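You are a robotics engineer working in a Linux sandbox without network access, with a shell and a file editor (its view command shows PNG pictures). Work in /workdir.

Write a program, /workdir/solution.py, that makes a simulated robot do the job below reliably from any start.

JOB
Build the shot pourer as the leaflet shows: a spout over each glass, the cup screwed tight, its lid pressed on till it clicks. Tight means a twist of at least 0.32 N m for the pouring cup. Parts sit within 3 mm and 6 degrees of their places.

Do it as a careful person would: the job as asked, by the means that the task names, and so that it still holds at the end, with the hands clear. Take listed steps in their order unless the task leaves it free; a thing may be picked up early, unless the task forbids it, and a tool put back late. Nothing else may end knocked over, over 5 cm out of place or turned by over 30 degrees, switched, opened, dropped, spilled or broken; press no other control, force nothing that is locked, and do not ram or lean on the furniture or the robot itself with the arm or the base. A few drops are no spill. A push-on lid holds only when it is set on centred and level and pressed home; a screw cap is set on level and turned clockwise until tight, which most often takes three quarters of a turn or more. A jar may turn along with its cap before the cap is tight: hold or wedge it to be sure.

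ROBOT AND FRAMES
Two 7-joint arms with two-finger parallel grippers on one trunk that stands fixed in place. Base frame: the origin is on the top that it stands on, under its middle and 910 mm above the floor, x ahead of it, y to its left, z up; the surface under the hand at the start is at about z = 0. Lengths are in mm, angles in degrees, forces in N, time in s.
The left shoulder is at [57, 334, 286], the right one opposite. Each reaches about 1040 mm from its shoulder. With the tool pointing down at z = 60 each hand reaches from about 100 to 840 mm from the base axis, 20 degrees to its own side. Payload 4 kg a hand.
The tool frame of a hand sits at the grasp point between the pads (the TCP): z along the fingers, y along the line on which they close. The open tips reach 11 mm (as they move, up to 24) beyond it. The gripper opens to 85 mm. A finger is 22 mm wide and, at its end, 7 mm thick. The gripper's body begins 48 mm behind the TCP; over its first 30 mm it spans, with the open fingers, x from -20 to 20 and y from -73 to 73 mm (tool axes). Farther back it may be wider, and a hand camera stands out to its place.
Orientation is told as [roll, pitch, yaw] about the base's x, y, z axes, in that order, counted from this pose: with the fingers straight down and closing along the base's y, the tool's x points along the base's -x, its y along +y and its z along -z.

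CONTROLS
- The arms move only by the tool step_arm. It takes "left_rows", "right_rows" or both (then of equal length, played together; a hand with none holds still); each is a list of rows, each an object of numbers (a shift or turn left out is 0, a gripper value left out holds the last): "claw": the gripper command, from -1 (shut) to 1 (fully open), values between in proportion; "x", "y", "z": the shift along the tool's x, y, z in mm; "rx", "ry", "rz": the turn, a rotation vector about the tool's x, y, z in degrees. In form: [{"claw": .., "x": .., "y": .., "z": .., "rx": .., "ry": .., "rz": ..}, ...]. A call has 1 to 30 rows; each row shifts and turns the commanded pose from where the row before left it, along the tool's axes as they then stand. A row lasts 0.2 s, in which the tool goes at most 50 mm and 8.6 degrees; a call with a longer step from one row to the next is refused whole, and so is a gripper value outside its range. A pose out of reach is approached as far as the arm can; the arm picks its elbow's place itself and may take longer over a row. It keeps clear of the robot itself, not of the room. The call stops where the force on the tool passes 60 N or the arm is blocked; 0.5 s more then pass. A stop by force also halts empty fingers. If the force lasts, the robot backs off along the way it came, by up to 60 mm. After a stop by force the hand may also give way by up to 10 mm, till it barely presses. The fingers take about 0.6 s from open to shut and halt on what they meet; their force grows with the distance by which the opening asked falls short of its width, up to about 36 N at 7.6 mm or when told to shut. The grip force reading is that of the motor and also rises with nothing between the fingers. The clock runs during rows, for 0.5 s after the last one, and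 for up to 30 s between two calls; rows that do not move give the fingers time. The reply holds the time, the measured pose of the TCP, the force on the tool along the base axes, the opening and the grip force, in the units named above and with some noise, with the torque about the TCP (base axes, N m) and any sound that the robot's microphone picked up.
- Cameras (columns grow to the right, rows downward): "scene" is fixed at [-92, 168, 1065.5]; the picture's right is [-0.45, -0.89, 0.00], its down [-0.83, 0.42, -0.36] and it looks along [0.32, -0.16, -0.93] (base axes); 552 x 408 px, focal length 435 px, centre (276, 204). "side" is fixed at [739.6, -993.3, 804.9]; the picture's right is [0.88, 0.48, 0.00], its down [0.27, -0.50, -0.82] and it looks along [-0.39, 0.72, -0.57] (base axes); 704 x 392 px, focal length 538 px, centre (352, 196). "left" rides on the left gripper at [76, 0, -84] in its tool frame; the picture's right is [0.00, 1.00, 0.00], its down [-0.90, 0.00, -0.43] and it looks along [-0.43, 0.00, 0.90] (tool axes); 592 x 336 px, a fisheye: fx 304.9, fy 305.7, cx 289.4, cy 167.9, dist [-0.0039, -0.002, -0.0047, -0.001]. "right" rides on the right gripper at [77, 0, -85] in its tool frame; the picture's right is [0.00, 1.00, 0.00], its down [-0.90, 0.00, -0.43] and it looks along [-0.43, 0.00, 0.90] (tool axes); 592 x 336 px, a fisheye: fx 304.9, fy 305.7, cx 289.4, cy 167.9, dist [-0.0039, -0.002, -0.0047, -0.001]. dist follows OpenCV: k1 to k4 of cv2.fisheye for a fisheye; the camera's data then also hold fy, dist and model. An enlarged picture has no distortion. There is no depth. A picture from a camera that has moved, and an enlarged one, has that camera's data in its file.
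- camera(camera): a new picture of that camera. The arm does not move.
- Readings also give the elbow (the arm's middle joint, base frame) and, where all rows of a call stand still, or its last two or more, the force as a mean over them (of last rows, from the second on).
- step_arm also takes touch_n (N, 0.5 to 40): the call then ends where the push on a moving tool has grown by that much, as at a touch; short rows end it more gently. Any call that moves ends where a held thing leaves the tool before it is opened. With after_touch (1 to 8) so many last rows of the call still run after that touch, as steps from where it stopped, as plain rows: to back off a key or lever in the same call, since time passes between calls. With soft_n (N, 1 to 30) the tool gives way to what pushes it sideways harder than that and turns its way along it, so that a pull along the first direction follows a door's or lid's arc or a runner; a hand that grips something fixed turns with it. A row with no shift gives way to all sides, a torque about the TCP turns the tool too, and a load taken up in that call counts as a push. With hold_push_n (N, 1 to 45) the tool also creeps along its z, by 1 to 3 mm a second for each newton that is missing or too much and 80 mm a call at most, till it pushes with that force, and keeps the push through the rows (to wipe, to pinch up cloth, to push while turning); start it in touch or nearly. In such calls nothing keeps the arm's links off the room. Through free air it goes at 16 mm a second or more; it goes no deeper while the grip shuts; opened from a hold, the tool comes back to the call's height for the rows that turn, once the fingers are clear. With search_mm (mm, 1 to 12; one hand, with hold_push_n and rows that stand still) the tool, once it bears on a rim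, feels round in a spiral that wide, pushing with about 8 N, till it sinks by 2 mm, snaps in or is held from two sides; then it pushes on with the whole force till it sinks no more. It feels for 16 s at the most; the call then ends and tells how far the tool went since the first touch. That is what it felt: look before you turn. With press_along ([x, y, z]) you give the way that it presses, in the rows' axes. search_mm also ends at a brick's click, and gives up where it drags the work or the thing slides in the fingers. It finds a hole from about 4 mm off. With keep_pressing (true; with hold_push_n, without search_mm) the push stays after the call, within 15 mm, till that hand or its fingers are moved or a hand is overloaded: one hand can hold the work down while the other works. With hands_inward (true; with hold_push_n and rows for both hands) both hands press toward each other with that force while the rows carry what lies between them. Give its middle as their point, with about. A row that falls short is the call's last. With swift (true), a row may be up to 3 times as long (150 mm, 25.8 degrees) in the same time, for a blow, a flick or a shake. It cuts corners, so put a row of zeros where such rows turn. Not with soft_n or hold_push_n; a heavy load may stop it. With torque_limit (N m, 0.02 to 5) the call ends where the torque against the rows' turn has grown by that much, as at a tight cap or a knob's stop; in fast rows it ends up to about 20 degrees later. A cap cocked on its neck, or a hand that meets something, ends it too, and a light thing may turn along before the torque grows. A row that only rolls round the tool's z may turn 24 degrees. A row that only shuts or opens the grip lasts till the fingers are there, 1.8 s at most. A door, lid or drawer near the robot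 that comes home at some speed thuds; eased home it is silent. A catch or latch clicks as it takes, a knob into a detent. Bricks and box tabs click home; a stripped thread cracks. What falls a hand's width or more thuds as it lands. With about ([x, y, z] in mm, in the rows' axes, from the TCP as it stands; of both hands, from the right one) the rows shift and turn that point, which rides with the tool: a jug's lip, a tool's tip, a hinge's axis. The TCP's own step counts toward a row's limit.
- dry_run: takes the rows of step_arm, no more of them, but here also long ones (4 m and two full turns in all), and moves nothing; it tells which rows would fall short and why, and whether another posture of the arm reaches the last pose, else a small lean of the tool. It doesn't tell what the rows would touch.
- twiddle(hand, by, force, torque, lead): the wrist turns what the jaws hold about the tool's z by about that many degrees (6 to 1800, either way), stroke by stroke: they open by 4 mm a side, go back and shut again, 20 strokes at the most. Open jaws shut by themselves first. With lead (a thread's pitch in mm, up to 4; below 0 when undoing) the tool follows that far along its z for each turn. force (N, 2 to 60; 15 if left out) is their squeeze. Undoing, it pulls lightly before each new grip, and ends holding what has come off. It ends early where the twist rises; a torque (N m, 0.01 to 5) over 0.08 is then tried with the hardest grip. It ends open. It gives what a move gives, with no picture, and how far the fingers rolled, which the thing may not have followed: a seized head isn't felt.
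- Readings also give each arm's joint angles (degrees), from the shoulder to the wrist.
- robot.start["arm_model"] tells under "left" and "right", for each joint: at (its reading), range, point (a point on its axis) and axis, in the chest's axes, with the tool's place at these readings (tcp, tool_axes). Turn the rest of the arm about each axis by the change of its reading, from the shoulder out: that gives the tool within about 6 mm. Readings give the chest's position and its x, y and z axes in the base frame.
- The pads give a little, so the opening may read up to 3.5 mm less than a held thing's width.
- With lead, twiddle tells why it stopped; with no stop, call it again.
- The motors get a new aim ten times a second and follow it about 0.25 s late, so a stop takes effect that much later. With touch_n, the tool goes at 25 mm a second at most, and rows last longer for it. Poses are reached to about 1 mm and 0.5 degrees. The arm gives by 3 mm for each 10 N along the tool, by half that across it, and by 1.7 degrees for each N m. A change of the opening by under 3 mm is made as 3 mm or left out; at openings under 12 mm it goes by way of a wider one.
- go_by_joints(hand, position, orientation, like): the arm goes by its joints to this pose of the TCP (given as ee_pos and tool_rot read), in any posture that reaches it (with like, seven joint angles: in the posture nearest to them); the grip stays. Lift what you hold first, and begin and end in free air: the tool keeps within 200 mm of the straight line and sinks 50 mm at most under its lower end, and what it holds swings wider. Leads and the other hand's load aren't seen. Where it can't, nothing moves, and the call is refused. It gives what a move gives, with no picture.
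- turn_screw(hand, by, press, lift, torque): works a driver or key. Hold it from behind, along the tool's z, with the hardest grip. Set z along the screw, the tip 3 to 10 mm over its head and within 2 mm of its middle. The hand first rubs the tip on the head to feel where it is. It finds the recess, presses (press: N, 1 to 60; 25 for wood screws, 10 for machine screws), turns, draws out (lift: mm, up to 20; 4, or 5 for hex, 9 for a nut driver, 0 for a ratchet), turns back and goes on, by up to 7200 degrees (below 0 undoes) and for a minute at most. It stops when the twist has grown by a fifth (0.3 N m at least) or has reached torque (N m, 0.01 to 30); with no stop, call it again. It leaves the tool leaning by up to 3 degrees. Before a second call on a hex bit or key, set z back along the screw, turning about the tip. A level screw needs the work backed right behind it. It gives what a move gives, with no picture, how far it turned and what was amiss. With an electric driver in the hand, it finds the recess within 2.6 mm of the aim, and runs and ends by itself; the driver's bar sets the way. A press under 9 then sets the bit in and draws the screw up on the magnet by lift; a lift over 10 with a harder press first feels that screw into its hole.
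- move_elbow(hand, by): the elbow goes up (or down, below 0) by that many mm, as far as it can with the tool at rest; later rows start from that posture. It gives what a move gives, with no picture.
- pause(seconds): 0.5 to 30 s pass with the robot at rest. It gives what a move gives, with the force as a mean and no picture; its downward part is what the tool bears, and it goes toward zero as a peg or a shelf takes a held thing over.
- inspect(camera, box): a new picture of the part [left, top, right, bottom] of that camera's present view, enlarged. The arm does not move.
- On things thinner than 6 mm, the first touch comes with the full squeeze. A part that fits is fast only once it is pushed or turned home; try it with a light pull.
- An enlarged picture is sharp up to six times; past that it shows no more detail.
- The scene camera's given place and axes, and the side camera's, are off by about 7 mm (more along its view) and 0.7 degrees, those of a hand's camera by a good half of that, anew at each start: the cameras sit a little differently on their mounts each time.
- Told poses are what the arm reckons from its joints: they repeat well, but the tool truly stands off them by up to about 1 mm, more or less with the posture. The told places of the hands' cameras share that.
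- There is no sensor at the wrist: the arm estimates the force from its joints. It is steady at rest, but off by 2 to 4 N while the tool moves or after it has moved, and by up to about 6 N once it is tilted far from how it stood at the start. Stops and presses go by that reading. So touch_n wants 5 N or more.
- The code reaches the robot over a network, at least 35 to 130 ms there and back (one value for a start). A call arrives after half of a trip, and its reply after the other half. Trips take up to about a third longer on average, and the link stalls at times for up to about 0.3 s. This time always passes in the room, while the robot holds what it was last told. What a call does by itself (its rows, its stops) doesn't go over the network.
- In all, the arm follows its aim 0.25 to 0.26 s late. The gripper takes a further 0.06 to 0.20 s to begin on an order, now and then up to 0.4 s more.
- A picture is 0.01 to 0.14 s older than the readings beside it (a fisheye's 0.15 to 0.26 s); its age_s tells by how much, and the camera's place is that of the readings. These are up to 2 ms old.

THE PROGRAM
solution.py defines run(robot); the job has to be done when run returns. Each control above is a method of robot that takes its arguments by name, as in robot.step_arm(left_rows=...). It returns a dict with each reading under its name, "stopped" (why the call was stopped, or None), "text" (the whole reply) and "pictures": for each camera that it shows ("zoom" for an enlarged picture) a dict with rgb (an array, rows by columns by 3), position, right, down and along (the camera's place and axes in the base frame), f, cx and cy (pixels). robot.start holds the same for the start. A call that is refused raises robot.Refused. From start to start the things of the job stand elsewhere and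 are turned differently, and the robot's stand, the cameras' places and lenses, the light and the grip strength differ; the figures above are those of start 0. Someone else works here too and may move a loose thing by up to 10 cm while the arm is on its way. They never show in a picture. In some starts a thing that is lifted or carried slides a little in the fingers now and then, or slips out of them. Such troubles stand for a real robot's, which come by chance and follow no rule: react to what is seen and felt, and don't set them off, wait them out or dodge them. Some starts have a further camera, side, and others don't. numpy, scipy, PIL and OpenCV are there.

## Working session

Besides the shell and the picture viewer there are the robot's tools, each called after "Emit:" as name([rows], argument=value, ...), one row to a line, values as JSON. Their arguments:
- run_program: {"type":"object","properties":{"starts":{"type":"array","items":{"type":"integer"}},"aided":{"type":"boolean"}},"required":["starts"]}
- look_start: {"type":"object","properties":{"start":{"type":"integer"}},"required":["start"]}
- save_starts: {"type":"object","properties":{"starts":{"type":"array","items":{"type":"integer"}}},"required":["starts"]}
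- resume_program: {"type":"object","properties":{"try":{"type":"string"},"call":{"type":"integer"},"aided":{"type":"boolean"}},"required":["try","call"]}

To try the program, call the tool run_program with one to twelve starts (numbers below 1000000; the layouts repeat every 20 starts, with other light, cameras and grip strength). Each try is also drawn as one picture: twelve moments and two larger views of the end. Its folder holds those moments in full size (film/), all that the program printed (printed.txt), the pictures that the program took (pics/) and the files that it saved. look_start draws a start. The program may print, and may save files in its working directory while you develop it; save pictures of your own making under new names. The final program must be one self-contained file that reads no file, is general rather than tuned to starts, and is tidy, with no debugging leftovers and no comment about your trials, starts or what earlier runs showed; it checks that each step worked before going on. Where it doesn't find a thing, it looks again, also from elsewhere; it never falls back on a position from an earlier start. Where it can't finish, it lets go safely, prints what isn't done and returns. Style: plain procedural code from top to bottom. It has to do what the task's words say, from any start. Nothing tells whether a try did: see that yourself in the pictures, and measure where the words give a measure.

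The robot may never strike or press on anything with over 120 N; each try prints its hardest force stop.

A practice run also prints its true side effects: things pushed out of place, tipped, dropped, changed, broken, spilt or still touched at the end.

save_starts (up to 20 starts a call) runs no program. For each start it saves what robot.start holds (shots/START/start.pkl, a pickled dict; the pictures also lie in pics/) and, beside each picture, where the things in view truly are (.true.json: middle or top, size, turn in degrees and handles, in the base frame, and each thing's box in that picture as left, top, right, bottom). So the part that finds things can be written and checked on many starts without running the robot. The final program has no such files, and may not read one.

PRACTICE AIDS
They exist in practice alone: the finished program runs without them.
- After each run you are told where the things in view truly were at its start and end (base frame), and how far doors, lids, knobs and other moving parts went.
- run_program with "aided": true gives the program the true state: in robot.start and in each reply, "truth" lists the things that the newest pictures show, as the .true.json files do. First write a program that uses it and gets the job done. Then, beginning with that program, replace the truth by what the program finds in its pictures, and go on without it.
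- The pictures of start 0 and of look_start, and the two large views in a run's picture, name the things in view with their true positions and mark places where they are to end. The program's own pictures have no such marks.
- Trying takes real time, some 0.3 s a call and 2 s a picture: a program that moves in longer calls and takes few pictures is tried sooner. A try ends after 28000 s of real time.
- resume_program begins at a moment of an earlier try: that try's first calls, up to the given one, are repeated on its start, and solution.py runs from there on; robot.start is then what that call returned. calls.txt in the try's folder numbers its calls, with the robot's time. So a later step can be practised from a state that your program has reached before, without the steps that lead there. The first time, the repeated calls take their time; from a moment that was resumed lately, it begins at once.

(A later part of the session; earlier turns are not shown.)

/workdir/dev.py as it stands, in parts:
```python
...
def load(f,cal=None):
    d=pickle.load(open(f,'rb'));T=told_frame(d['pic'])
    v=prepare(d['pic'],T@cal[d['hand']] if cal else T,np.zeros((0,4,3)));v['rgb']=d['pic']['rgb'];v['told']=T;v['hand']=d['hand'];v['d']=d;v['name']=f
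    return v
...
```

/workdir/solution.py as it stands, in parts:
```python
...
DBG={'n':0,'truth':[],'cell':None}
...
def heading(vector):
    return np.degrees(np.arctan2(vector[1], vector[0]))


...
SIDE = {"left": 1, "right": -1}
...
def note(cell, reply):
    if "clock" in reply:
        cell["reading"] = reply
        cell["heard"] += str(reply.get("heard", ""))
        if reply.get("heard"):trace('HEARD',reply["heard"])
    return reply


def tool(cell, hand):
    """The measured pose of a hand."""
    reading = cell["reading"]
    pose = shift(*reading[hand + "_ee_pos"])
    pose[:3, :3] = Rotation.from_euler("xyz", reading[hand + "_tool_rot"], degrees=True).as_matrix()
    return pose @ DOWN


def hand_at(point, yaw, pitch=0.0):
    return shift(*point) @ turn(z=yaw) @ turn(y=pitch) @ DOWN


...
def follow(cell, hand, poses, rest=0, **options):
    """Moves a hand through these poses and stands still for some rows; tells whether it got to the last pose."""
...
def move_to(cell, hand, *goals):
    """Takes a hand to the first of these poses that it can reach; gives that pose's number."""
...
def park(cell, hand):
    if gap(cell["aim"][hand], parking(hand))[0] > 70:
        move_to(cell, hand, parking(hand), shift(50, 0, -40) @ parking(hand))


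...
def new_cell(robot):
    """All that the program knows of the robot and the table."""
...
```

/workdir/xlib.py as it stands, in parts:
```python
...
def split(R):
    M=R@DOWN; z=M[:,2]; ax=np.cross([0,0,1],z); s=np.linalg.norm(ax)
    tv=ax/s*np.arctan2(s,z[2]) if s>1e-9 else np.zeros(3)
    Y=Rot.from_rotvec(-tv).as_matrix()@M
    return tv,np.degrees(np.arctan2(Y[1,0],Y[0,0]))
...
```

```bash
cd /workdir && grep -n -m1 -A14 "steps farther" runs/017_start22/trace.txt | cut -c1-200; grep -B12 -m1 "steps farther" runs/017_start22/trace.txt | cut -c1-200; echo; grep -B8 -m1 "hub isn't" runs/017_start25/trace.txt | cut -c1-200;  grep -B8 -m1 "hub isn't" runs/017_start26/trace.txt | cut -c1-200; for s in 21 23 25 27 29; do echo "= $s"; grep -B3 "no way" runs/017_start$s/trace.txt | cut -d' ' -f3- | cut -c1-200 | sort | uniq -c | sort -rn | head -5; done
```

```text
177:472 p107 MISHAP spout row 13 steps farther than a row can; nothing moved Traceback (most recent call last):
178-  File "solution.py", line 1418, in run
179-    work_on(cell)
180-    ~~~~~~~^^^^^^
181-  File "solution.py", line 1392, in work_on
182-    seat(cell, [pose for _, pose in options[:8]])
183-    ~~~~^^^^^^^^^^^^^^^^^^^^^^^^^^^^^^^^^^^^^^^^^
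184-  File "solution.py", line 1338, in seat
185-    place = options[travel(cell, hand, *hovers)]
186-                    ~~~~~~^^^^^^^^^^^^^^^^^^^^^
187-  File "solution.py", line 780, in travel
188-    return move_to(cell, hand, *goals)
189-  File "solution.py", line 763, in move_to
190-    go(cell, hand, way)
191-    ~~^^^^^^^^^^^^^^^^^
445 p101   lower6 [-0.3  0.5 -1.5] [0.1, -0.5, 0.3] [0.25, 0.1, 0.19] 18.2  
445 p102  held 0.81 [ 0.9 -0.1 -0.9] [ 0.  -2.1  0.1] e[-0.6 -0.6  1.1] t1/3
445 p102  in spout 1 [ 0.3 -0.7  5.1] right
448 p103  carrier 0.74 [ 0.2 -0.   0.3] [ 0.4  0.7 -1.4] 10.5
448 p104  SEATED spout 0.74 [ 0.7 -0.4 20.9] e[-0.3 -0.8  2.7] t18/4
448 p104 plan spout left 188 seat [ 290. -304.   39.] lean 1 w 18
461 p105  high (0.68, 1.0) e[ 0.1 -2.4  0.5] t0/0
461 p105 plan spout left 160 seat [ 289. -304.   38.] lean 0 w 18
464 p106  close (0.95, 0.99) (0.76, 1.0) e[ 0.5 -1.7  0.5] t0/0 e[ 0.6 -2.   0.9] t0/0
464 p106 plan spout left 157 seat [ 289. -304.   39.] lean 0 w 18
470 p106  grip 18.2 [0.4 0.3]
472 p107  held 0.94 [-1.3  0.  -0.2] [-0.  -0.3  0.5] e[-0.2 -1.7  1.3] t0/0
472 p107 MISHAP spout row 13 steps farther than a row can; nothing moved Traceback (most recent call last):

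504 p109  held 0.85 [-0.1  0.   0.1] [ 0. -0. -0.] e[ 0.7 -0.5  0.4] t1/0
504 p110  carrier 0.64 [-0.2 -0.2  0.1] [ 0.1 -0.7  0.6] 4.4
511 p110   hook 1 3.4 2 [-1.6, -1.9, 4.6]
512 p110   lower6 [0.3 0.2 9.4] [-0.1, -1.1, 1.9] [-0.09, 0.09, -0.12] 18.0 TOUCH 
512 p111  held 0.84 [ 0.  0. -0.] [ 0.  -0.1  0.1] e[ 0.5 -0.4 -0.5] t1/2
512 p111  in spout 1 [0.6 9.3 4.4] right
514 p112  held 0.86 [-0.  -0.   0.1] [ 0.  -0.1 -0.1] e[ 0.7 -0.9  0.3] t0/1
514 p113  carrier 0.21 [-0.5  0.   0.2] [-0.1  0.3 -1.3] 9.8
514 p113 MISHAP spout the hub isn't where it was 
629 p131  high (0.73, 1.0) e[ 0.8  1.  -2.6] t0/0
629 p131 plan spout right 135 seat [ 315. -327.   35.] lean 0 w 18
631 p132  close (0.92, 1.0) (0.69, 0.98) e[ 1.2  0.1 -3.4] t0/0 e[ 1.   0.2 -3.2] t0/0
631 p132 plan spout right 132 seat [ 315. -328.   35.] lean 0 w 18
637 p132  grip 18.0 [0.5 0.3]
639 p133  held 0.55 [ 0.3  0.2 -0.2] [0.5 0.1 2.2] e[ 0.7  1.1 -3.4] t0/0
646 p134  held 0.57 [ 0.1  0.  -0.5] [0.4 0.1 0.1] e[-0.6  2.2 -2. ] t0/1
646 p135  carrier 0.16 [ 0.8 -5.   0.1] [-0.1  0.1 -0.4] 0.0
646 p135 MISHAP spout the hub isn't where it was 
= 21
     11 MISHAP glass the left hand has no way to its work 
     10 --
      2 dry left [254.  22. 117.]  14: joint 1 at its end (1 is at the shoulder); short by 16.0 mm and 4.0 degrees; another posture of the arm reaches the last pose)
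      2 dry left [254.  21. 117.]  11: joint 1 at its end (1 is at the shoulder); short by 29.0 mm and 3.0 degrees; another posture of the arm reaches the last pose)
      2 dry left [254.  21. 117.]  11: joint 1 at its end (1 is at the shoulder); short by 26.0 mm and 2.0 degrees; another posture of the arm reaches the last pose)
= 23
      7 MISHAP spout the left hand has no way to its work 
      7 --
      2 MISHAP glass the left hand has no way to its work 
      1 survey [441. -30.] [('cu', 80, 448, -254, 0), ('sp', 89, 239, -227, 0), ('sp', 84, 399, -450, 0), ('sp', 88, 522, -382, 0), ('sp', 79, 168, -332, 90), ('sp', 83, 276, -443, 0), ('li', 74, 300, -290, 0
      1 survey [441. -30.] [('cu', 69, 448, -254, 0), ('sp', 89, 239, -227, 0), ('sp', 92, 522, -382, 0), ('sp', 85, 169, -332, 88), ('sp', 91, 399, -450, 0), ('sp', 82, 276, -443, 9), ('li', 66, 300, -290, 0
= 25
      2 MISHAP spout the right hand has no way to its work 
      1 dry right [341. -25. 172.]  14: joint 1, 7 at its end (1 is at the shoulder); short by 16.0 mm and 8.0 degrees; another posture of the arm reaches the last pose)
      1 dry right [341. -25. 172.]  12: joint 1, 7 at its end (1 is at the shoulder); short by 4.0 mm and 2.0 degrees; another posture of the arm reaches the last pose)
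      1 dry right [341. -25. 172.]  11: joint 1, 7 at its end (1 is at the shoulder); short by 5.0 mm and 2.0 degrees; another posture of the arm reaches the last pose)
      1 dry right [339. -26. 172.]  14: joint 1, 7 at its end (1 is at the shoulder); short by 17.0 mm and 8.0 degrees; another posture of the arm reaches the last pose)
= 27
      2 MISHAP glass the right hand has no way to its work 
      2 MISHAP glass the left hand has no way to its work 
      1 survey [442. -29.] [('cu', 84, 449, -254, 0), ('sp', 85, 254, -422, 0), ('sp', 87, 203, -389, 0), ('sp', 54, 148, -281, 90), ('sp', 61, 143, -30, 87), ('sp', 86, 347, -229, 0), ('sp', 80, 335, -456, 1
      1 survey [442. -29.] [('cu', 68, 449, -254, 0), ('sp', 89, 347, -229, 0), ('sp', 89, 254, -422, 3), ('sp', 86, 203, -390, 0), ('sp', 87, 335, -457, 9), ('sp', 61, 142, -31, 89), ('sp', 54, 148, -283, 90
      1 plan glass left 425 aside [ 61. 200.  29.] lean 60 w 44
= 29
     13 MISHAP glass the left hand has no way to its work 
     12 --
      2 dry left [338. -30. 119.]  20: joint 1 at its end (1 is at the shoulder); short by 12.0 mm and 5.0 degrees; another posture of the arm reaches the last pose)
      2 dry left [338. -30. 119.]  19: joint 1 at its end (1 is at the shoulder); short by 22.0 mm and 8.0 degrees; another posture of the arm reaches the last pose)
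      2 dry left [338. -30. 119.]  18: joint 1 at its end (1 is at the shoulder); short by 5.0 mm and 2.0 degrees; another posture of the arm reaches the last pose)
```

```bash
cd /workdir; cat dev.py; cat xhead.py; cat pm.py
```

```text
import pickle,glob,sys,json,time
for f in sorted(glob.glob('/workdir/src/[0-9]*.py')): exec(compile(open(f).read(),f,'exec'))
from pm import tile
np.set_printoptions(precision=2,suppress=True,linewidth=160)
def load(f,cal=None):
    d=pickle.load(open(f,'rb'));T=told_frame(d['pic'])
    v=prepare(d['pic'],T@cal[d['hand']] if cal else T,np.zeros((0,4,3)));v['rgb']=d['pic']['rgb'];v['told']=T;v['hand']=d['hand'];v['d']=d;v['name']=f
    return v
def draw(v,items,up=1,col=(0,255,255)):
    im=cv2.resize(np.ascontiguousarray(v['rgb']),None,fx=up,fy=up,interpolation=cv2.INTER_CUBIC)
    for sh,T in items:
        e=visible_edges(v,sh,T)
        for p in project(v,carry(T,e[:,:3])):
            cv2.circle(im,tuple(np.round(((p+.5)*up-.5)*16).astype(int)),14,col,-1,cv2.LINE_AA,4)
    return im
def geofit(build,g,views,posef,q,camf=None,reach=(3,2,1.5,1,.7,.5,.5,.4,.4,.4),prior=30):
    """fit dims g (dict) and extra params q; build(g)->shape; posef(q,i)->pose; camf(q,i)->frame"""
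    names=list(g);x=np.array([g[n] for n in names]+list(q),float);k=len(names);x0=x.copy()
    for w in reach:
        mk=lambda x:build(dict(zip(names,x[:k])))
        sh=mk(x);from scipy.spatial import cKDTree;tree=cKDTree(sh['edges'][:,:6])
        shs=[mk(x+0.001*np.eye(len(x))[j]) if j<k else sh for j in range(len(x))]
        J=[];O=[];W=[]
        for i,v in enumerate(views):
            if camf:v['frame']=camf(x[k:],i)
            T=posef(x[k:],i);e=visible_edges(v,sh,T);idx=tree.query(e[:,:6])[1]
            sc=v['f']/length(T[:3,3]-v['frame'][:3,3])
            px,n,o,s=find_edges(v,e,T,max(1.2,w*sc));Jv=[]
            for j in range(len(x)):
                xx=x+0.001*np.eye(len(x))[j];vv=dict(v)
                if camf:vv['frame']=camf(xx[k:],i)
                E=shs[j]['edges'] if len(shs[j]['edges'])==len(sh['edges']) else sh['edges']
                Jv.append(np.sum((project(vv,carry(posef(xx[k:],i),E[idx,:3]))-px)*n,1)/0.001/sc)
            J.append(np.array(Jv).T);O.append(o/sc);W.append(s)
        J=np.vstack(J);O=np.concatenate(O);W=np.concatenate(W);st=np.zeros(len(x))
        for it in range(4):
            ww=W/(1+((O-J@st)/(0.7*w))**2)**2
            pr=np.r_[np.full(k,5.),np.broadcast_to(prior,len(x)-k)];A=J.T*ww@J+np.diag(1/pr**2)
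            st=np.linalg.solve(A,J.T@(ww*O)-(x-np.r_[x0[:k],np.where(pr[k:]<1,0,x0[k:])])/pr**2)
        x+=st
    print({n:round(a,2) for n,a in zip(names,x.tolist())},x[k:k+15] if names else '','rms',np.sqrt(np.sum(ww*(O-J@st)**2)/ww.sum()).round(3))
    if camf:
        for i,v in enumerate(views):v['frame']=camf(x[k:],i)
    return dict(zip(names,x[:k])),x[k:]

def multi(build,g,V,T0,free=(30,30,30,.001,.001,30),reach=(3,2,1.5,1.5,1,1,.7,.5,.5,.4,.4),pre=True):
    n=len(V)
    posef=lambda q,i:shift(*q[6+3*i:9+3*i])@T0@nudge(q[:6])
    pr=np.r_[free,np.full(3*n,.6)]
    q=np.zeros(6+3*n)
    if pre:_,q=geofit(lambda _:build(g),{},V,posef,q,reach=(4,3,3,2,2),prior=pr)
    g,q=geofit(build,g,V,posef,q,reach=reach,prior=pr)
    print('pose',(T0@nudge(q[:6]))[:3,3],turn_of(T0@nudge(q[:6])))
    return g,[draw(v,[(build(g),posef(q,i))]) for i,v in enumerate(V)]

KIND={'marble base':'base','walnut column':'column','brass hub':'hub','shot glass':'glass','copper spout':'spout','pouring cup':'cup'}
def survey_views(s,run='007'):
    d=pickle.load(open(f'/workdir/runs/{run}_start{s}/survey.pkl','rb'));V=[]
    for w in d['views']:
        v=prepare(w['pic'],told_frame(w['pic']),carry(w['tool'],finger_faces(85)));v['rgb']=w['pic']['rgb'];v['hand']=w['hand'];v['told']=v['frame'];V.append(v)
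    return V,d['truth']
def mid(kind,T):
    p=SHAPES[kind]['skin'][:,:3];return carry(T,(p.min(0)+p.max(0))/2)

def pv(run,n):
    d=pickle.load(open(glob.glob(f'/workdir/runs/{run}/p{n}.pkl')[0],'rb'));c=d['cell'];h=d['hand'];T=told_frame(d['pic'])
    v=prepare(d['pic'],T@c['error'][h],carry(d['tool'],finger_faces(c['reading'][h+'_opening'])))
    return dict(v,rgb=d['pic']['rgb'],hand=h,told=T,tool=d['tool'],cell=c,truth=d['truth'])

def resume(robot,run,n):
    cell=pickle.load(open(f'/workdir/runs/{run}/p{n}.pkl','rb'))['cell']
    cell['robot']=robot
    if 'clock' in robot.start and 'left_ee_pos' in robot.start:cell['reading']=robot.start
    if 'lens' not in cell:
        import json
        cell['lens']={h:dict(json.load(open(f'/workdir/runs/{run}/pics/000_{h}.json')),rows=336) for h in SIDE}
    DBG['cell']=cell
    return cell
def truths(cell,hand,names=('pouring cup','brass hub','marble base','walnut column')):
    r=cell['robot'].camera(camera='scene')
    trace('   T',[(t['name'][-3:],t['centre'],t.get('turn'),t.get('tilt'),t['size'][2]) for t in r.get('truth',[]) if t['name'] in names])
import sys,pickle,numpy as np,cv2
def tile(ims,out,cols,size=None):
    if size: ims=[cv2.resize(i,(int(i.shape[1]*size/i.shape[0]),size),interpolation=cv2.INTER_AREA) for i in ims]
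    h=max(i.shape[0] for i in ims);w=max(i.shape[1] for i in ims)
    M=np.zeros((h*((len(ims)+cols-1)//cols),w*cols,3),np.uint8)
    for k,i in enumerate(ims):M[k//cols*h:k//cols*h+i.shape[0],k%cols*w:k%cols*w+i.shape[1]]=i
    cv2.imwrite(out,M[...,::-1])
if __name__=='__main__':
    ims=[]
    for f in sys.argv[4:]:
        i=np.ascontiguousarray(pickle.load(open(f,'rb'))['pic']['rgb']).copy();cv2.putText(i,f.split('/')[-1][:-4],(3,18),0,0.6,(255,255,0),1);ims.append(i)
    tile(ims,sys.argv[1],int(sys.argv[2]),int(sys.argv[3]))
```

```bash
cd /workdir && python - <<'E'
import pickle,glob,numpy as np
np.set_printoptions(suppress=True,linewidth=200,precision=2)
f=sorted(glob.glob('shots/*/start.pkl'))[0]
s=pickle.load(open(f,'rb'))
for h in('left','right'):
    m=s['arm_model'][h];print(h,{k:np.array(v) for k,v in m.items()})
for f in sorted(glob.glob('shots/*/start.pkl'),key=lambda f:int(f.split('/')[1])):
    s=pickle.load(open(f,'rb'));print(f.split('/')[1],s['left_ee_pos'],s['left_joint angles'],s['right_ee_pos'],s['right_joint angles'],s['chest position'])
for r,n in (('21',None),('29',None),('23',None),('25',None)):
    fs=sorted(glob.glob(f'runs/017_start{r}/p*.pkl'),key=lambda f:int(f.split('/p')[-1][:-4]))
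    c=pickle.load(open(fs[-1],'rb'))['cell'];print(r,c['reading']['left_joint angles'],c['reading']['left_ee_pos'],c['reading']['right_joint angles'])
    R=[p['pose'][:3,:3] for p in c['built']];print([float(abs(x.T@x-np.eye(3)).max().round(6)) for x in R])
E
head -c 1500 runs/017_start28/calls.txt; sed -n 1,5p runs/017_start28/printed.txt
```

```text
left {'at': array([-34.74,  32.82, -69.19,  92.5 ,  31.32,  76.78, 141.09]), 'range': array([[-175.,  175.],
       [-126.,  126.],
       [-175.,  175.],
       [   2.,  145.],
       [-175.,  175.],
       [-117.,  117.],
       [-175.,  175.]]), 'point': array([[  60. ,  330. , -128.3],
       [  56.9,  334.4,    0. ],
       [ 147. ,  404.6,  176.8],
       [ 237.9,  464.9,  356.9],
       [ 393. ,  332.9,  312.4],
       [ 473.2,  268. ,  288.1],
       [ 473. ,  267.8,  120.7]]), 'axis': array([[ 0.  ,  0.  , -1.  ],
       [-0.57,  0.82,  0.  ],
       [ 0.45,  0.31,  0.84],
       [ 0.44,  0.74, -0.51],
       [ 0.76, -0.61, -0.23],
       [ 0.63,  0.78, -0.  ],
       [-0.  , -0.  , -1.  ]]), 'slides': array([False, False, False, False, False, False, False]), 'tcp': array([472.9, 267.8, -21.4]), 'tool_axes': array([[-1., -0.,  0.],
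       [-0.,  1., -0.],
       [-0., -0., -1.]])}
right {'at': array([  3.97,  23.47, -36.06,  87.92,  14.22,  73.32, 138.05]), 'range': array([[-175.,  175.],
       [-126.,  126.],
       [-175.,  175.],
       [   2.,  145.],
       [-175.,  175.],
       [-117.,  117.],
       [-175.,  175.]]), 'point': array([[  60. , -330. , -128.3],
       [  60.4, -335.4,    0. ],
       [ 144.4, -335.9,  193. ],
       [ 224.2, -325.2,  387.5],
       [ 369. , -187.1,  328.9],
       [ 444.4, -119.2,  298.3],
       [ 444.2, -119.4,  130.8]]), 'axis': array([[ 0.  ,  0.  ,  1.  ],
       [-0.07,  1.  ,  0.  ],
       [-0.4 , -0.03, -0.92],
       [-0.59,  0.77,  0.23],
       [-0.71, -0.64,  0.29],
       [-0.67,  0.74, -0.  ],
       [ 0.  ,  0.  ,  1.  ]]), 'slides': array([False, False, False, False, False, False, False]), 'tcp': array([ 444.1, -119.6,  -11.2]), 'tool_axes': array([[-1.,  0.,  0.],
       [ 0.,  1., -0.],
       [-0., -0., -1.]])}
0 [472.8, 267.9, 264.3] [-34.7, 32.8, -69.2, 92.5, 31.3, 76.8, 141.1] [444.1, -119.7, 274.7] [4.0, 23.5, -36.1, 87.9, 14.2, 73.3, 138.1] [-0.0, 0.1, 285.8]
1 [470.2, 272.5, 295.6] [-34.4, 28.2, -65.4, 89.0, 25.9, 79.5, 146.8] [437.6, -141.8, 282.1] [-0.3, 21.1, -37.5, 90.0, 13.2, 73.5, 140.8] [-0.1, 0.2, 285.7]
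2 [409.7, 208.0, 328.7] [-35.2, 28.3, -83.6, 91.5, 28.3, 85.7, 130.1] [368.4, -76.6, 327.8] [27.0, 13.2, -15.7, 88.1, 3.6, 79.2, 137.1] [-0.1, 0.1, 285.8]
3 [486.0, 242.9, 259.8] [-7.8, 22.2, -27.3, 90.6, 10.6, 69.9, 158.6] [480.7, -254.5, 342.3] [-31.5, 30.3, -70.5, 79.7, 28.4, 89.4, 143.4] [-0.2, 0.0, 285.9]
4 [469.9, 273.1, 330.6] [-29.9, 22.6, -55.6, 84.2, 18.6, 83.0, 154.1] [440.8, -130.9, 279.3] [1.9, 22.1, -36.6, 89.0, 13.6, 73.4, 139.6] [-0.1, -0.2, 285.8]
5 [454.6, 298.1, 307.4] [-45.3, 38.8, -89.1, 90.5, 38.7, 89.1, 135.5] [365.0, -94.4, 350.8] [22.0, 11.0, -19.2, 86.8, 3.6, 82.7, 138.6] [0.1, -0.0, 285.9]
6 [471.9, 269.5, 294.6] [-33.6, 28.3, -64.9, 88.9, 25.9, 79.4, 146.6] [367.5, -80.0, 339.6] [26.8, 12.5, -15.5, 86.8, 3.4, 81.2, 137.6] [0.0, 0.1, 285.9]
7 [433.7, 152.1, 355.2] [-4.0, 18.3, -41.6, 80.5, 12.0, 85.7, 143.1] [472.5, -269.0, 301.1] [-37.7, 36.4, -80.3, 87.8, 35.9, 86.0, 136.8] [-0.1, -0.1, 285.9]
8 [454.9, 296.3, 259.8] [-43.4, 35.2, -78.1, 96.7, 35.3, 77.7, 139.3] [433.2, -153.9, 277.1] [-3.7, 20.5, -39.7, 92.3, 13.6, 72.1, 141.5] [0.1, -0.1, 285.8]
9 [372.7, 269.2, 354.0] [120.8, -33.3, 70.3, 98.3, 31.2, 93.6, 128.1] [367.2, -81.3, 332.9] [24.9, 12.7, -17.7, 87.9, 3.9, 80.0, 137.2] [-0.1, 0.2, 285.7]
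10 [538.5, 71.8, 302.2] [13.2, 36.6, -31.3, 60.6, 18.1, 87.1, 139.7] [539.3, -397.8, 263.2] [24.7, 32.8, 55.8, 82.6, -27.2, 78.8, -148.0] [0.0, 0.1, 285.8]
11 [415.4, 196.3, 352.1] [-26.7, 19.4, -65.6, 86.5, 17.7, 85.5, 141.1] [419.8, -186.9, 327.3] [-21.3, 19.1, -58.6, 89.4, 16.4, 80.7, 141.6] [-0.0, -0.2, 285.8]
12 [435.9, 145.9, 270.9] [-5.5, 23.0, -44.8, 91.9, 16.8, 72.2, 137.7] [475.9, -261.9, 313.9] [-35.2, 33.5, -75.6, 85.0, 32.3, 86.4, 139.9] [0.1, -0.1, 285.9]
13 [469.4, 273.9, 266.3] [-32.5, 27.8, -60.5, 93.2, 25.1, 73.9, 147.7] [372.5, -53.2, 333.4] [34.1, 15.2, -9.8, 84.1, 2.7, 81.0, 136.0] [-0.0, 0.1, 285.8]
14 [449.2, 96.0, 305.2] [14.0, 22.6, -25.3, 80.9, 9.7, 78.7, 140.4] [455.3, -296.3, 327.3] [-44.6, 32.3, -82.1, 87.4, 32.0, 88.0, 142.6] [0.1, 0.1, 285.8]
15 [435.5, 147.0, 347.1] [0.6, 17.9, -35.5, 81.2, 10.4, 84.1, 144.3] [452.3, -302.2, 299.8] [-46.4, 38.0, -88.1, 92.1, 38.1, 87.0, 136.7] [-0.0, 0.0, 285.8]
16 [514.7, 357.4, 292.7] [36.7, 31.0, 66.8, 84.7, -28.5, 83.0, -149.4] [447.5, -105.1, 263.3] [9.4, 24.2, -30.4, 87.7, 12.6, 71.6, 138.4] [-0.0, -0.1, 286.0]
17 [421.9, 182.4, 324.0] [-8.6, 15.2, -39.9, 89.5, 9.9, 78.9, 147.8] [441.5, -128.7, 288.2] [2.2, 22.0, -36.7, 87.4, 13.4, 75.0, 139.6] [0.2, -0.0, 285.7]
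18 [455.1, 297.3, 324.3] [-42.8, 27.0, -72.9, 88.0, 25.8, 84.0, 149.1] [435.4, -146.4, 293.4] [-0.8, 19.9, -37.2, 89.3, 12.4, 75.0, 142.2] [0.1, -0.0, 285.8]
19 [393.0, 239.4, 356.1] [129.4, -32.0, 77.3, 94.3, 31.3, 93.0, 127.4] [435.1, -149.6, 315.2] [-4.0, 19.6, -41.4, 86.4, 13.1, 78.9, 141.7] [-0.0, -0.1, 285.9]
21 [131.3, -44.7, 99.0, 127.4, 54.5, 58.7, 25.2] [375.1, 293.6, 120.7] [3.7, -0.6, 32.2, 90.1, 0.1, 90.4, 118.6]
[0.0, 0.0, 0.0, 0.0, 0.0, 0.0, 0.0]
29 [132.8, -47.7, 100.4, 127.5, 56.9, 59.0, 23.0] [374.8, 292.4, 106.7] [-0.5, -0.2, 28.1, 89.6, 0.1, 90.9, 118.5]
[0.0, 0.0, 0.0, 0.0, 0.0, 0.0, 0.0, 1e-06]
23 [140.5, -52.6, 102.7, 131.4, 64.9, 57.1, 39.7] [358.8, 258.7, 74.7] [-0.7, -5.2, 19.8, 94.5, -2.1, 91.9, 110.2]
[2.6e-05, 2.6e-05, 0.115643, 2.8e-05, 3.8e-05, 2.6e-05, 2.8e-05, 3.6e-05, 5e-05, 0.086373, 0.148866]
25 [87.3, -37.5, 64.1, 90.2, 34.4, 105.5, 71.5] [340.4, 479.8, 399.8] [164.6, -38.5, 129.7, 122.9, 49.5, 40.3, -69.3]
[0.000532, 0.000532, 0.071557, 0.000407, 0.000475, 0.00052, 0.000532, 0.000409, 0.000607, 0.070829]
1 1.6 s pause
2 1.8 s dry_run
3 5.4 s step_arm
4 5.6 s dry_run
5 5.7 s dry_run
6 7.3 s pause
7 7.5 s dry_run
8 7.6 s dry_run
9 9.2 s pause
10 9.3 s dry_run
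11 9.4 s dry_run
12 11.1 s pause
13 11.2 s dry_run
14 11.3 s dry_run
15 12.9 s pause
16 13.1 s dry_run
17 13.2 s dry_run
18 14.8 s pause
19 15.0 s dry_run
20 15.1 s dry_run
21 16.7 s pause
22 16.9 s dry_run
23 17.0 s dry_run
24 18.6 s pause
25 18.8 s dry_run
26 18.9 s dry_run
27 20.5 s pause
28 20.7 s dry_run
29 20.8 s dry_run
30 22.4 s pause
31 22.6 s dry_run
32 22.7 s dry_run
33 24.3 s pause
34 24.5 s dry_run
35 24.6 s dry_run
36 26.2 s pause
37 26.4 s dry_run
38 26.6 s dry_run
39 28.1 s pause
40 28.3 s dry_run
41 28.4 s dry_run
42 30.0 s pause
43 30.2 s dry_run
44 30.3 s dry_run
45 31.9 s pause
46 32.1 s dry_run
47 32.2 s dry_run
48 33.9 s pause
49 34.0 s dry_run
50 34.2 s dry_run
51 35.8 s pause
52 36.0 s dry_run
53 39.6 s step_arm
Trouble with the column: the left hand has no way to its work
Trouble with the column: the left hand has no way to its work
Trouble with the column: the left hand has no way to its work
Trouble with the column: the left hand has no way to its work
Trouble with the column: the left hand has no way to its work
```

```bash
cd /workdir && python - <<'E'
import pickle,glob,numpy as np
np.set_printoptions(suppress=True,linewidth=200,precision=0)
for r in ('20','21','22','23','24','25','26','27','29'):
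    fs=sorted(glob.glob(f'runs/017_start{r}/p*.pkl'),key=lambda f:int(f.split('/p')[-1][:-4]))
    print('==',r)
    for h in ('left','right'):
        out=[];last=None
        for f in fs[::4]:
            d=pickle.load(open(f,'rb'))
            if d['hand']!=h:continue
            j=np.array(d['cell']['reading'][h+'_joint angles'])[:3]
            if last is None or abs(j-last).max()>25: out.append('%d,%d,%d'%tuple(j));last=j
        print(h[0],' '.join(out[:28]))
E
```

```text
== 20
l 7,30,-59 -22,-4,-41 -24,25,-20 32,26,-20 -33,0,-2 69,19,19 43,12,36 56,27,-8 2,29,9 60,39,26 12,7,37 41,-15,17 53,12,29 68,39,20 37,7,18 5,33,38 40,21,41 72,32,50 96,23,21 60,-18,28 98,-16,93 68,-22,60 70,-20,34 139,-19,99 76,-28,60 138,-23,93 97,-14,58 74,-43,49
r 21,26,-37 13,-4,-9 70,35,-9 12,9,-14 41,27,-8 8,-13,-10 75,8,-12 -39,34,-53 -70,24,-89 -86,35,-119 -49,45,-72 -67,30,-126 -50,45,-73 -79,41,-123 -55,40,-80 -91,48,-131 -142,-27,-128 -99,3,-125 -66,17,-68 -102,41,-127 -49,46,-74 -49,25,-108
== 21
l 19,23,-35 1,-3,-20 41,21,-1 21,-15,7 15,18,39 32,-8,50 170,-24,125 134,-60,97 165,-22,128 171,-62,74 139,-18,135 135,-34,78 78,-49,48 126,-37,94 113,-28,59 131,-45,98 104,-36,44 109,-37,85 89,-41,55 131,-45,98 102,-37,43 132,-41,103 88,-41,55
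r 27,33,-42 8,-4,-13 2,-7,12 74,50,9 65,44,36 32,9,5
== 22
l 14,25,-44 -6,-3,-26 -9,21,-5 40,25,-8 -28,1,7 37,17,-10 -3,3,3 42,29,10 9,26,15 42,28,-26 -19,30,-12 48,35,-12 1,25,-14 -22,-9,10 5,15,-9 6,-13,-7 9,13,8 36,-14,13 39,25,33 57,-16,59 142,-26,116 71,-42,49 140,-48,103 119,-28,61 123,-47,86 81,-49,45 135,-44,93 106,-39,71
r 19,27,-42 7,-3,-14 72,37,-19 39,36,-36 41,23,-8 -5,-12,20 15,-3,-9 1,-6,17 29,8,5
== 23
l 19,23,-35 0,-3,-20 -16,10,5 48,29,-4 -13,0,6 41,27,-14 50,32,15 55,32,-13 -3,4,5 49,29,-18 60,23,16 34,-3,8 30,22,22 68,20,28 35,-20,44 44,25,41 88,32,60 83,-7,51 123,-35,98 81,-46,45 135,-45,92 110,-39,70 140,-50,100 124,-27,63 140,-49,101 109,-30,47 123,-46,87 96,-41,52
r -1,30,-67 -15,-3,-35 -29,-8,6 39,20,-36 27,30,-10 -28,6,-17 -63,70,-66 53,35,-2 16,7,-4 -7,-10,23 12,-4,-7 -4,-10,25 15,-4,-5
== 24
l 14,25,-46 -7,-3,-28 -15,24,-12 26,23,-19 -4,4,-5 30,19,-15 3,23,-11 42,34,3 51,30,31 54,32,4 -1,-9,32 59,45,0 43,6,29 10,21,5 10,-5,-5 3,24,-3 -13,-8,22 -2,14,-9 -42,-3,-15 -17,24,-30 -38,-18,-31 -12,23,-24 -33,14,-64 -95,-19,-82 -132,-37,-117 -98,27,-110 -133,-21,-123 -108,39,-121
r 29,31,-34 17,-3,-6 56,36,-15 67,32,26 45,-24,43 81,17,73 70,-3,37 62,-33,46 103,-20,85 82,-28,56 149,-26,94 91,-35,54 150,-26,95 114,-13,68 81,-44,44 108,-32,75
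== 25
l 32,20,-14 -9,22,24 14,-14,37 8,28,38 66,27,26 88,23,53 80,29,27 75,47,54 90,42,82 61,8,47 46,-25,52 142,-15,106 72,-8,43 98,-20,89 84,-10,51 66,-38,51 100,-27,82 92,-12,56 138,-25,90 84,-35,57
r 34,22,-15 33,-4,8 23,-16,39 96,56,43 71,28,10 47,34,36 80,36,58 52,26,49 82,25,41 52,9,33 77,23,23 67,-20,59 36,19,0 8,-14,30 60,25,5 63,13,42 58,25,2 50,-4,22 50,31,38 62,22,7 63,-34,50 35,23,31 56,25,0 49,-4,21 53,-28,50 60,36,55 41,5,55 60,26,5
== 26
l 7,30,-61 -26,-4,-45 21,30,-38 -58,18,-25 -53,19,-56 12,23,-41 -27,4,-40 28,33,-11 28,37,-48 -34,34,-52 34,40,-19 -37,14,-19 35,41,-33 -23,16,-37 39,20,1 58,48,-40 11,23,-42 56,47,-32 -14,27,-36 44,23,-15 2,-11,30 19,-4,-1 10,4,24 39,7,21 13,-13,37 28,-4,5
r 22,26,-37 13,-4,-9 72,21,-20 42,35,-31 2,26,-2 39,27,-9 -109,36,-125 9,41,-52 -21,21,-28 62,26,14 32,-3,6 61,21,9 34,-13,8 11,22,13 50,22,-1 -1,3,8 33,25,-28 -24,-16,-32 30,25,-31 -27,21,-73 23,23,-41 -90,32,-117 -35,28,-47 -50,54,-81 -92,49,-132 18,31,-50 -29,29,-86 18,31,-51
== 27
l 22,22,-31 4,-3,-18 43,30,-14 -19,2,-1 49,22,-8 22,10,-3 49,35,10 47,0,14 53,33,-18 -8,32,-11 55,42,10 0,12,17 37,27,-29 -2,-12,-19 80,55,3 -8,14,-11 32,31,-23 65,42,-9 14,9,-12 -21,-5,-3 -6,22,-20 -30,-10,0 31,37,-34 -18,15,-57 -87,-8,-88 -104,-30,-151 -103,2,-128 58,51,-48
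r 6,21,-47 1,-4,-20 65,38,-12 11,-14,-3 97,31,-18 -53,11,-50 34,19,-1 -11,4,13 18,20,-30 73,21,25 -17,19,-42 -64,-4,-37 -19,11,-49
== 29
l 25,21,-26 8,-3,-14 58,21,18 48,-18,25 76,11,72 21,15,72 72,18,46 14,28,58 73,46,71 103,25,121 84,26,36 25,34,54 71,-25,63 137,-51,115 165,-22,126 100,-33,116 143,-25,128 110,-41,42 132,-39,104 89,-41,55 126,-41,89 77,-49,48 131,-39,103 112,-28,58 132,-46,101 77,-49,48 126,-37,93 112,-28,58
r 27,32,-41 8,-3,-13 72,42,-10 -10,-12,-28 -10,-6,2 23,10,-5 1,-14,20 21,-1,-7
```

```bash
cd /workdir && cat > x6.py <<'E'
def run(robot):
    cell=new_cell(robot);DBG['cell']=cell
    def show(n,h):
        r=cell['reading'];print(n,h,round(r['clock'],1),r[h+'_joint angles'],r[h+'_ee_pos'],r[h+'_tool_rot'],r[h+'_elbow'],r.get('stopped'))
    for h in SIDE:
        show('start',h)
        note(cell,robot.move_elbow(hand=h,by=300));show('up',h);print(cell['reading']['text'][:200])
        follow(cell,h,[cell['aim'][h]],rest=1);show('still',h)
        park(cell,h);show('park',h)
        r=cell['reading']
        b=heading(tool(cell,h)[:3,3]-cell['shoulder'][h])
        try:
            note(cell,robot.go_by_joints(hand=h,position=r[h+'_ee_pos'],orientation=r[h+'_tool_rot'],like=[-SIDE[h]*b,5,0,90,0,85,100]));show('joints',h);print(cell['reading']['text'][:200])
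        except robot.Refused as e:print(e)
        follow(cell,h,[cell['aim'][h]],rest=1);show('still',h)
        move_to(cell,h,hand_at((340,-SIDE[h]*60,200),SIDE[h]*70));show('work',h)
        note(cell,robot.move_elbow(hand=h,by=300));show('up',h)
        follow(cell,h,[cell['aim'][h]],rest=1);show('still',h)
        move_to(cell,h,hand_at((250,SIDE[h]*300,120),SIDE[h]*170));show('work',h)
        note(cell,robot.move_elbow(hand=h,by=300));show('up',h)
        park(cell,h);show('park',h)
E
cat src/[0-9]*.py x6.py > solution.py
```

```text
(no output)
```

Emit:
run_program(starts=[28,16], aided=true)

```text
start 28: the program crashed; ended at 15 s after 7 calls; force stops 0; side effects: none; picture: runs/018_start28/film.png
truly, at the start (base frame, mm): marble base middle [315.0, 65.0, 29.0], turned -5.0 degrees; walnut column middle [496.0, 348.0, 47.0], turned -10.0 degrees; brass hub middle [335.0, 517.0, 35.0], turned 143.0 degrees; shot glass middle [231.0, 386.0, 37.0], turned 21.0 degrees; copper spout middle [260.0, -160.0, 19.0], turned 154.0 degrees; shot glass middle [183.0, 240.0, 37.0], turned -179.0 degrees; copper spout middle [163.0, -191.0, 16.0], turned 135.0 degrees; shot glass middle [315.0, 329.0, 37.0], turned 64.0 degrees; copper spout middle [232.0, -292.0, 19.0], turned 82.0 degrees; shot glass middle [493.0, 412.0, 37.0], turned 136.0 degrees; copper spout middle [241.0, -229.0, 19.0], turned 167.0 degrees; shot glass middle [414.0, 253.0, 37.0], turned -90.0 degrees; copper spout middle [343.0, -256.0, 19.0], turned 109.0 degrees; shot glass middle [413.0, 341.0, 37.0], turned -27.0 degrees; copper spout middle [369.0, -367.0, 16.0], turned -55.0 degrees; pouring cup middle [450.0, -155.0, 57.0], turned -90.0 degrees
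truly, at the end (base frame, mm): marble base middle [315.0, 65.0, 29.0], turned -5.0 degrees; walnut column middle [496.0, 348.0, 47.0], turned -10.0 degrees; brass hub middle [335.0, 517.0, 35.0], turned 143.0 degrees; shot glass middle [231.0, 386.0, 37.0], turned 21.0 degrees; copper spout middle [260.0, -160.0, 19.0], turned 154.0 degrees; shot glass middle [183.0, 240.0, 37.0], turned -179.0 degrees; copper spout middle [163.0, -191.0, 16.0], turned 135.0 degrees; shot glass middle [315.0, 329.0, 37.0], turned 64.0 degrees; copper spout middle [232.0, -292.0, 19.0], turned 82.0 degrees; shot glass middle [493.0, 412.0, 37.0], turned 136.0 degrees; copper spout middle [241.0, -229.0, 19.0], turned 167.0 degrees; shot glass middle [414.0, 253.0, 37.0], turned -90.0 degrees; copper spout middle [343.0, -256.0, 19.0], turned 109.0 degrees; shot glass middle [413.0, 341.0, 37.0], turned -27.0 degrees; copper spout middle [369.0, -367.0, 16.0], turned -55.0 degrees; pouring cup middle [450.0, -155.0, 57.0], turned -90.0 degrees
start left 0.0 [130.9, -33.2, 78.0, 95.8, 32.5, 91.6, 125.8] [395.2, 235.9, 344.0] [0.0, -0.1, 0.1] [215.1, 494.0, 641.0] None
up left 1.8 [128.4, -13.1, 101.1, 95.9, 13.0, 81.8, 151.0] [395.2, 235.7, 344.1] [0.0, 0.0, 0.1] [126.0, 391.9, 696.9] None
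clock: 1.8
left_ee_pos: [395.2, 235.7, 344.1]
left_tool_rot: [0.0, 0.0, 0.1]
left_contact_force: [0.6, 0.4, -0.2]
left_ft_torque: [-0.03, 0.04, -0.13]
left_opening: 85.2
left_gripper_force: 0.1
left_j
still left 2.8 [128.4, -13.1, 101.0, 95.9, 13.0, 81.8, 150.9] [395.2, 235.8, 344.0] [0.0, 0.0, 0.1] [126.0, 391.9, 696.9] None
park left 6.7 [87.4, 2.0, 121.2, 90.4, -1.7, 90.8, 123.9] [340.2, 480.0, 400.0] [0.1, 0.1, 89.9] [76.0, 311.3, 706.0] None
joints left 13.7 [-9.6, 0.2, 19.0, 89.3, -0.1, 90.8, 118.6] [340.6, 479.8, 399.8] [0.2, 0.1, 89.9] [62.0, 335.9, 707.0] None
clock: 13.7
left_ee_pos: [340.6, 479.8, 399.8]
left_tool_rot: [0.2, 0.1, 89.9]
left_contact_force: [-0.3, 1.6, -0.6]
left_ft_torque: [-0.13, -0.01, -0.11]
left_opening: 85.2
left_gripper_force: 0.0
le
still left 14.7 [-9.6, 0.2, 19.0, 89.3, -0.1, 90.8, 118.6] [340.6, 479.9, 399.7] [0.2, 0.1, 89.9] [63.0, 336.0, 707.1] None
Traceback (most recent call last):
  File "solution.py", line 1447, in run
    move_to(cell,h,hand_at((340,-SIDE[h]*60,200),SIDE[h]*70));show('work',h)
    ~~~~~~~^^^^^^^^^^^^^^^^^^^^^^^^^^^^^^^^^^^^^^^^^^^^^^^^^^
  File "solution.py", line 765, in move_to
    raise RuntimeError(f"the {hand} hand has no way to its work")
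RuntimeError: the left hand has no way to its work

start 16: the program crashed; ended at 15 s after 8 calls; force stops 0; side effects: none; picture: runs/018_start16/film.png
truly, at the start (base frame, mm): marble base middle [339.0, 70.0, 29.0], turned -90.0 degrees; walnut column middle [465.0, 373.0, 47.0], turned 26.0 degrees; brass hub middle [354.0, 534.0, 31.0], turned -77.0 degrees; shot glass middle [241.0, 301.0, 37.0], turned -113.0 degrees; copper spout middle [142.0, -36.0, 10.0], turned 84.0 degrees; shot glass middle [101.0, 164.0, 28.0], turned -12.0 degrees; copper spout middle [146.0, 62.0, 15.0], turned -135.0 degrees; shot glass middle [319.0, 313.0, 37.0], turned -38.0 degrees; copper spout middle [146.0, -264.0, 16.0], turned -172.0 degrees; shot glass middle [364.0, 397.0, 37.0], turned -97.0 degrees; copper spout middle [188.0, -178.0, 19.0], turned -60.0 degrees; shot glass middle [414.0, 253.0, 37.0], turned -90.0 degrees; copper spout middle [542.0, -227.0, 19.0], turned 57.0 degrees; shot glass middle [548.0, 330.0, 37.0], turned 16.0 degrees; copper spout middle [416.0, -358.0, 16.0], turned -75.0 degrees; pouring cup middle [450.0, -155.0, 57.0], turned -90.0 degrees
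truly, at the end (base frame, mm): marble base middle [339.0, 70.0, 29.0], turned -90.0 degrees; walnut column middle [465.0, 373.0, 47.0], turned 26.0 degrees; brass hub middle [354.0, 534.0, 31.0], turned -77.0 degrees; shot glass middle [241.0, 301.0, 37.0], turned -113.0 degrees; copper spout middle [142.0, -36.0, 10.0], turned 84.0 degrees; shot glass middle [101.0, 164.0, 28.0], turned -12.0 degrees; copper spout middle [146.0, 62.0, 15.0], turned -135.0 degrees; shot glass middle [319.0, 313.0, 37.0], turned -38.0 degrees; copper spout middle [146.0, -264.0, 16.0], turned -172.0 degrees; shot glass middle [364.0, 397.0, 37.0], turned -97.0 degrees; copper spout middle [188.0, -178.0, 19.0], turned -60.0 degrees; shot glass middle [414.0, 253.0, 37.0], turned -90.0 degrees; copper spout middle [542.0, -227.0, 19.0], turned 57.0 degrees; shot glass middle [548.0, 330.0, 37.0], turned 16.0 degrees; copper spout middle [416.0, -358.0, 16.0], turned -75.0 degrees; pouring cup middle [450.0, -155.0, 57.0], turned -90.0 degrees
start left 0.0 [36.7, 31.0, 66.8, 84.7, -28.5, 83.0, -149.4] [514.7, 357.4, 292.7] [-0.1, 0.0, -0.1] [243.1, 204.9, 644.0] None
up left 2.7 [3.4, 20.9, 10.3, 83.4, -3.8, 76.0, -172.8] [514.8, 357.6, 293.0] [0.0, -0.1, -0.1] [210.9, 326.1, 679.0] None
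clock: 2.7
left_ee_pos: [514.8, 357.6, 293.0]
left_tool_rot: [0.0, -0.1, -0.1]
left_contact_force: [-0.7, 0.5, -0.5]
left_ft_torque: [-0.02, -0.02, -0.04]
left_opening: 85.1
left_gripper_force: 0.1
le
still left 3.8 [3.5, 20.9, 10.3, 83.5, -3.8, 76.0, -172.7] [514.7, 357.5, 292.7] [0.0, 0.0, -0.1] [210.9, 326.1, 679.0] None
park left 12.7 [-38.8, 0.6, -10.4, 88.6, -0.1, 90.6, 118.4] [340.2, 479.5, 401.2] [-0.2, 0.1, 90.0] [59.2, 336.2, 707.0] None
joints left 13.7 [-38.8, 0.6, -10.4, 88.6, -0.1, 90.6, 118.3] [340.2, 479.5, 401.1] [-0.2, 0.1, 90.0] [59.2, 336.2, 707.0] None
clock: 13.7
left_ee_pos: [340.2, 479.5, 401.1]
left_tool_rot: [-0.2, 0.1, 90.0]
left_contact_force: [0.1, 0.4, -1.1]
left_ft_torque: [-0.03, -0.01, -0.12]
left_opening: 85.1
left_gripper_force: 0.1
le
still left 14.7 [-38.8, 0.6, -10.4, 88.6, -0.1, 90.6, 118.3] [340.2, 479.5, 401.1] [-0.2, 0.1, 90.0] [59.2, 336.2, 707.0] None
Traceback (most recent call last):
  File "solution.py", line 1447, in run
    move_to(cell,h,hand_at((340,-SIDE[h]*60,200),SIDE[h]*70));show('work',h)
    ~~~~~~~^^^^^^^^^^^^^^^^^^^^^^^^^^^^^^^^^^^^^^^^^^^^^^^^^^
  File "solution.py", line 765, in move_to
    raise RuntimeError(f"the {hand} hand has no way to its work")
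RuntimeError: the left hand has no way to its work
```

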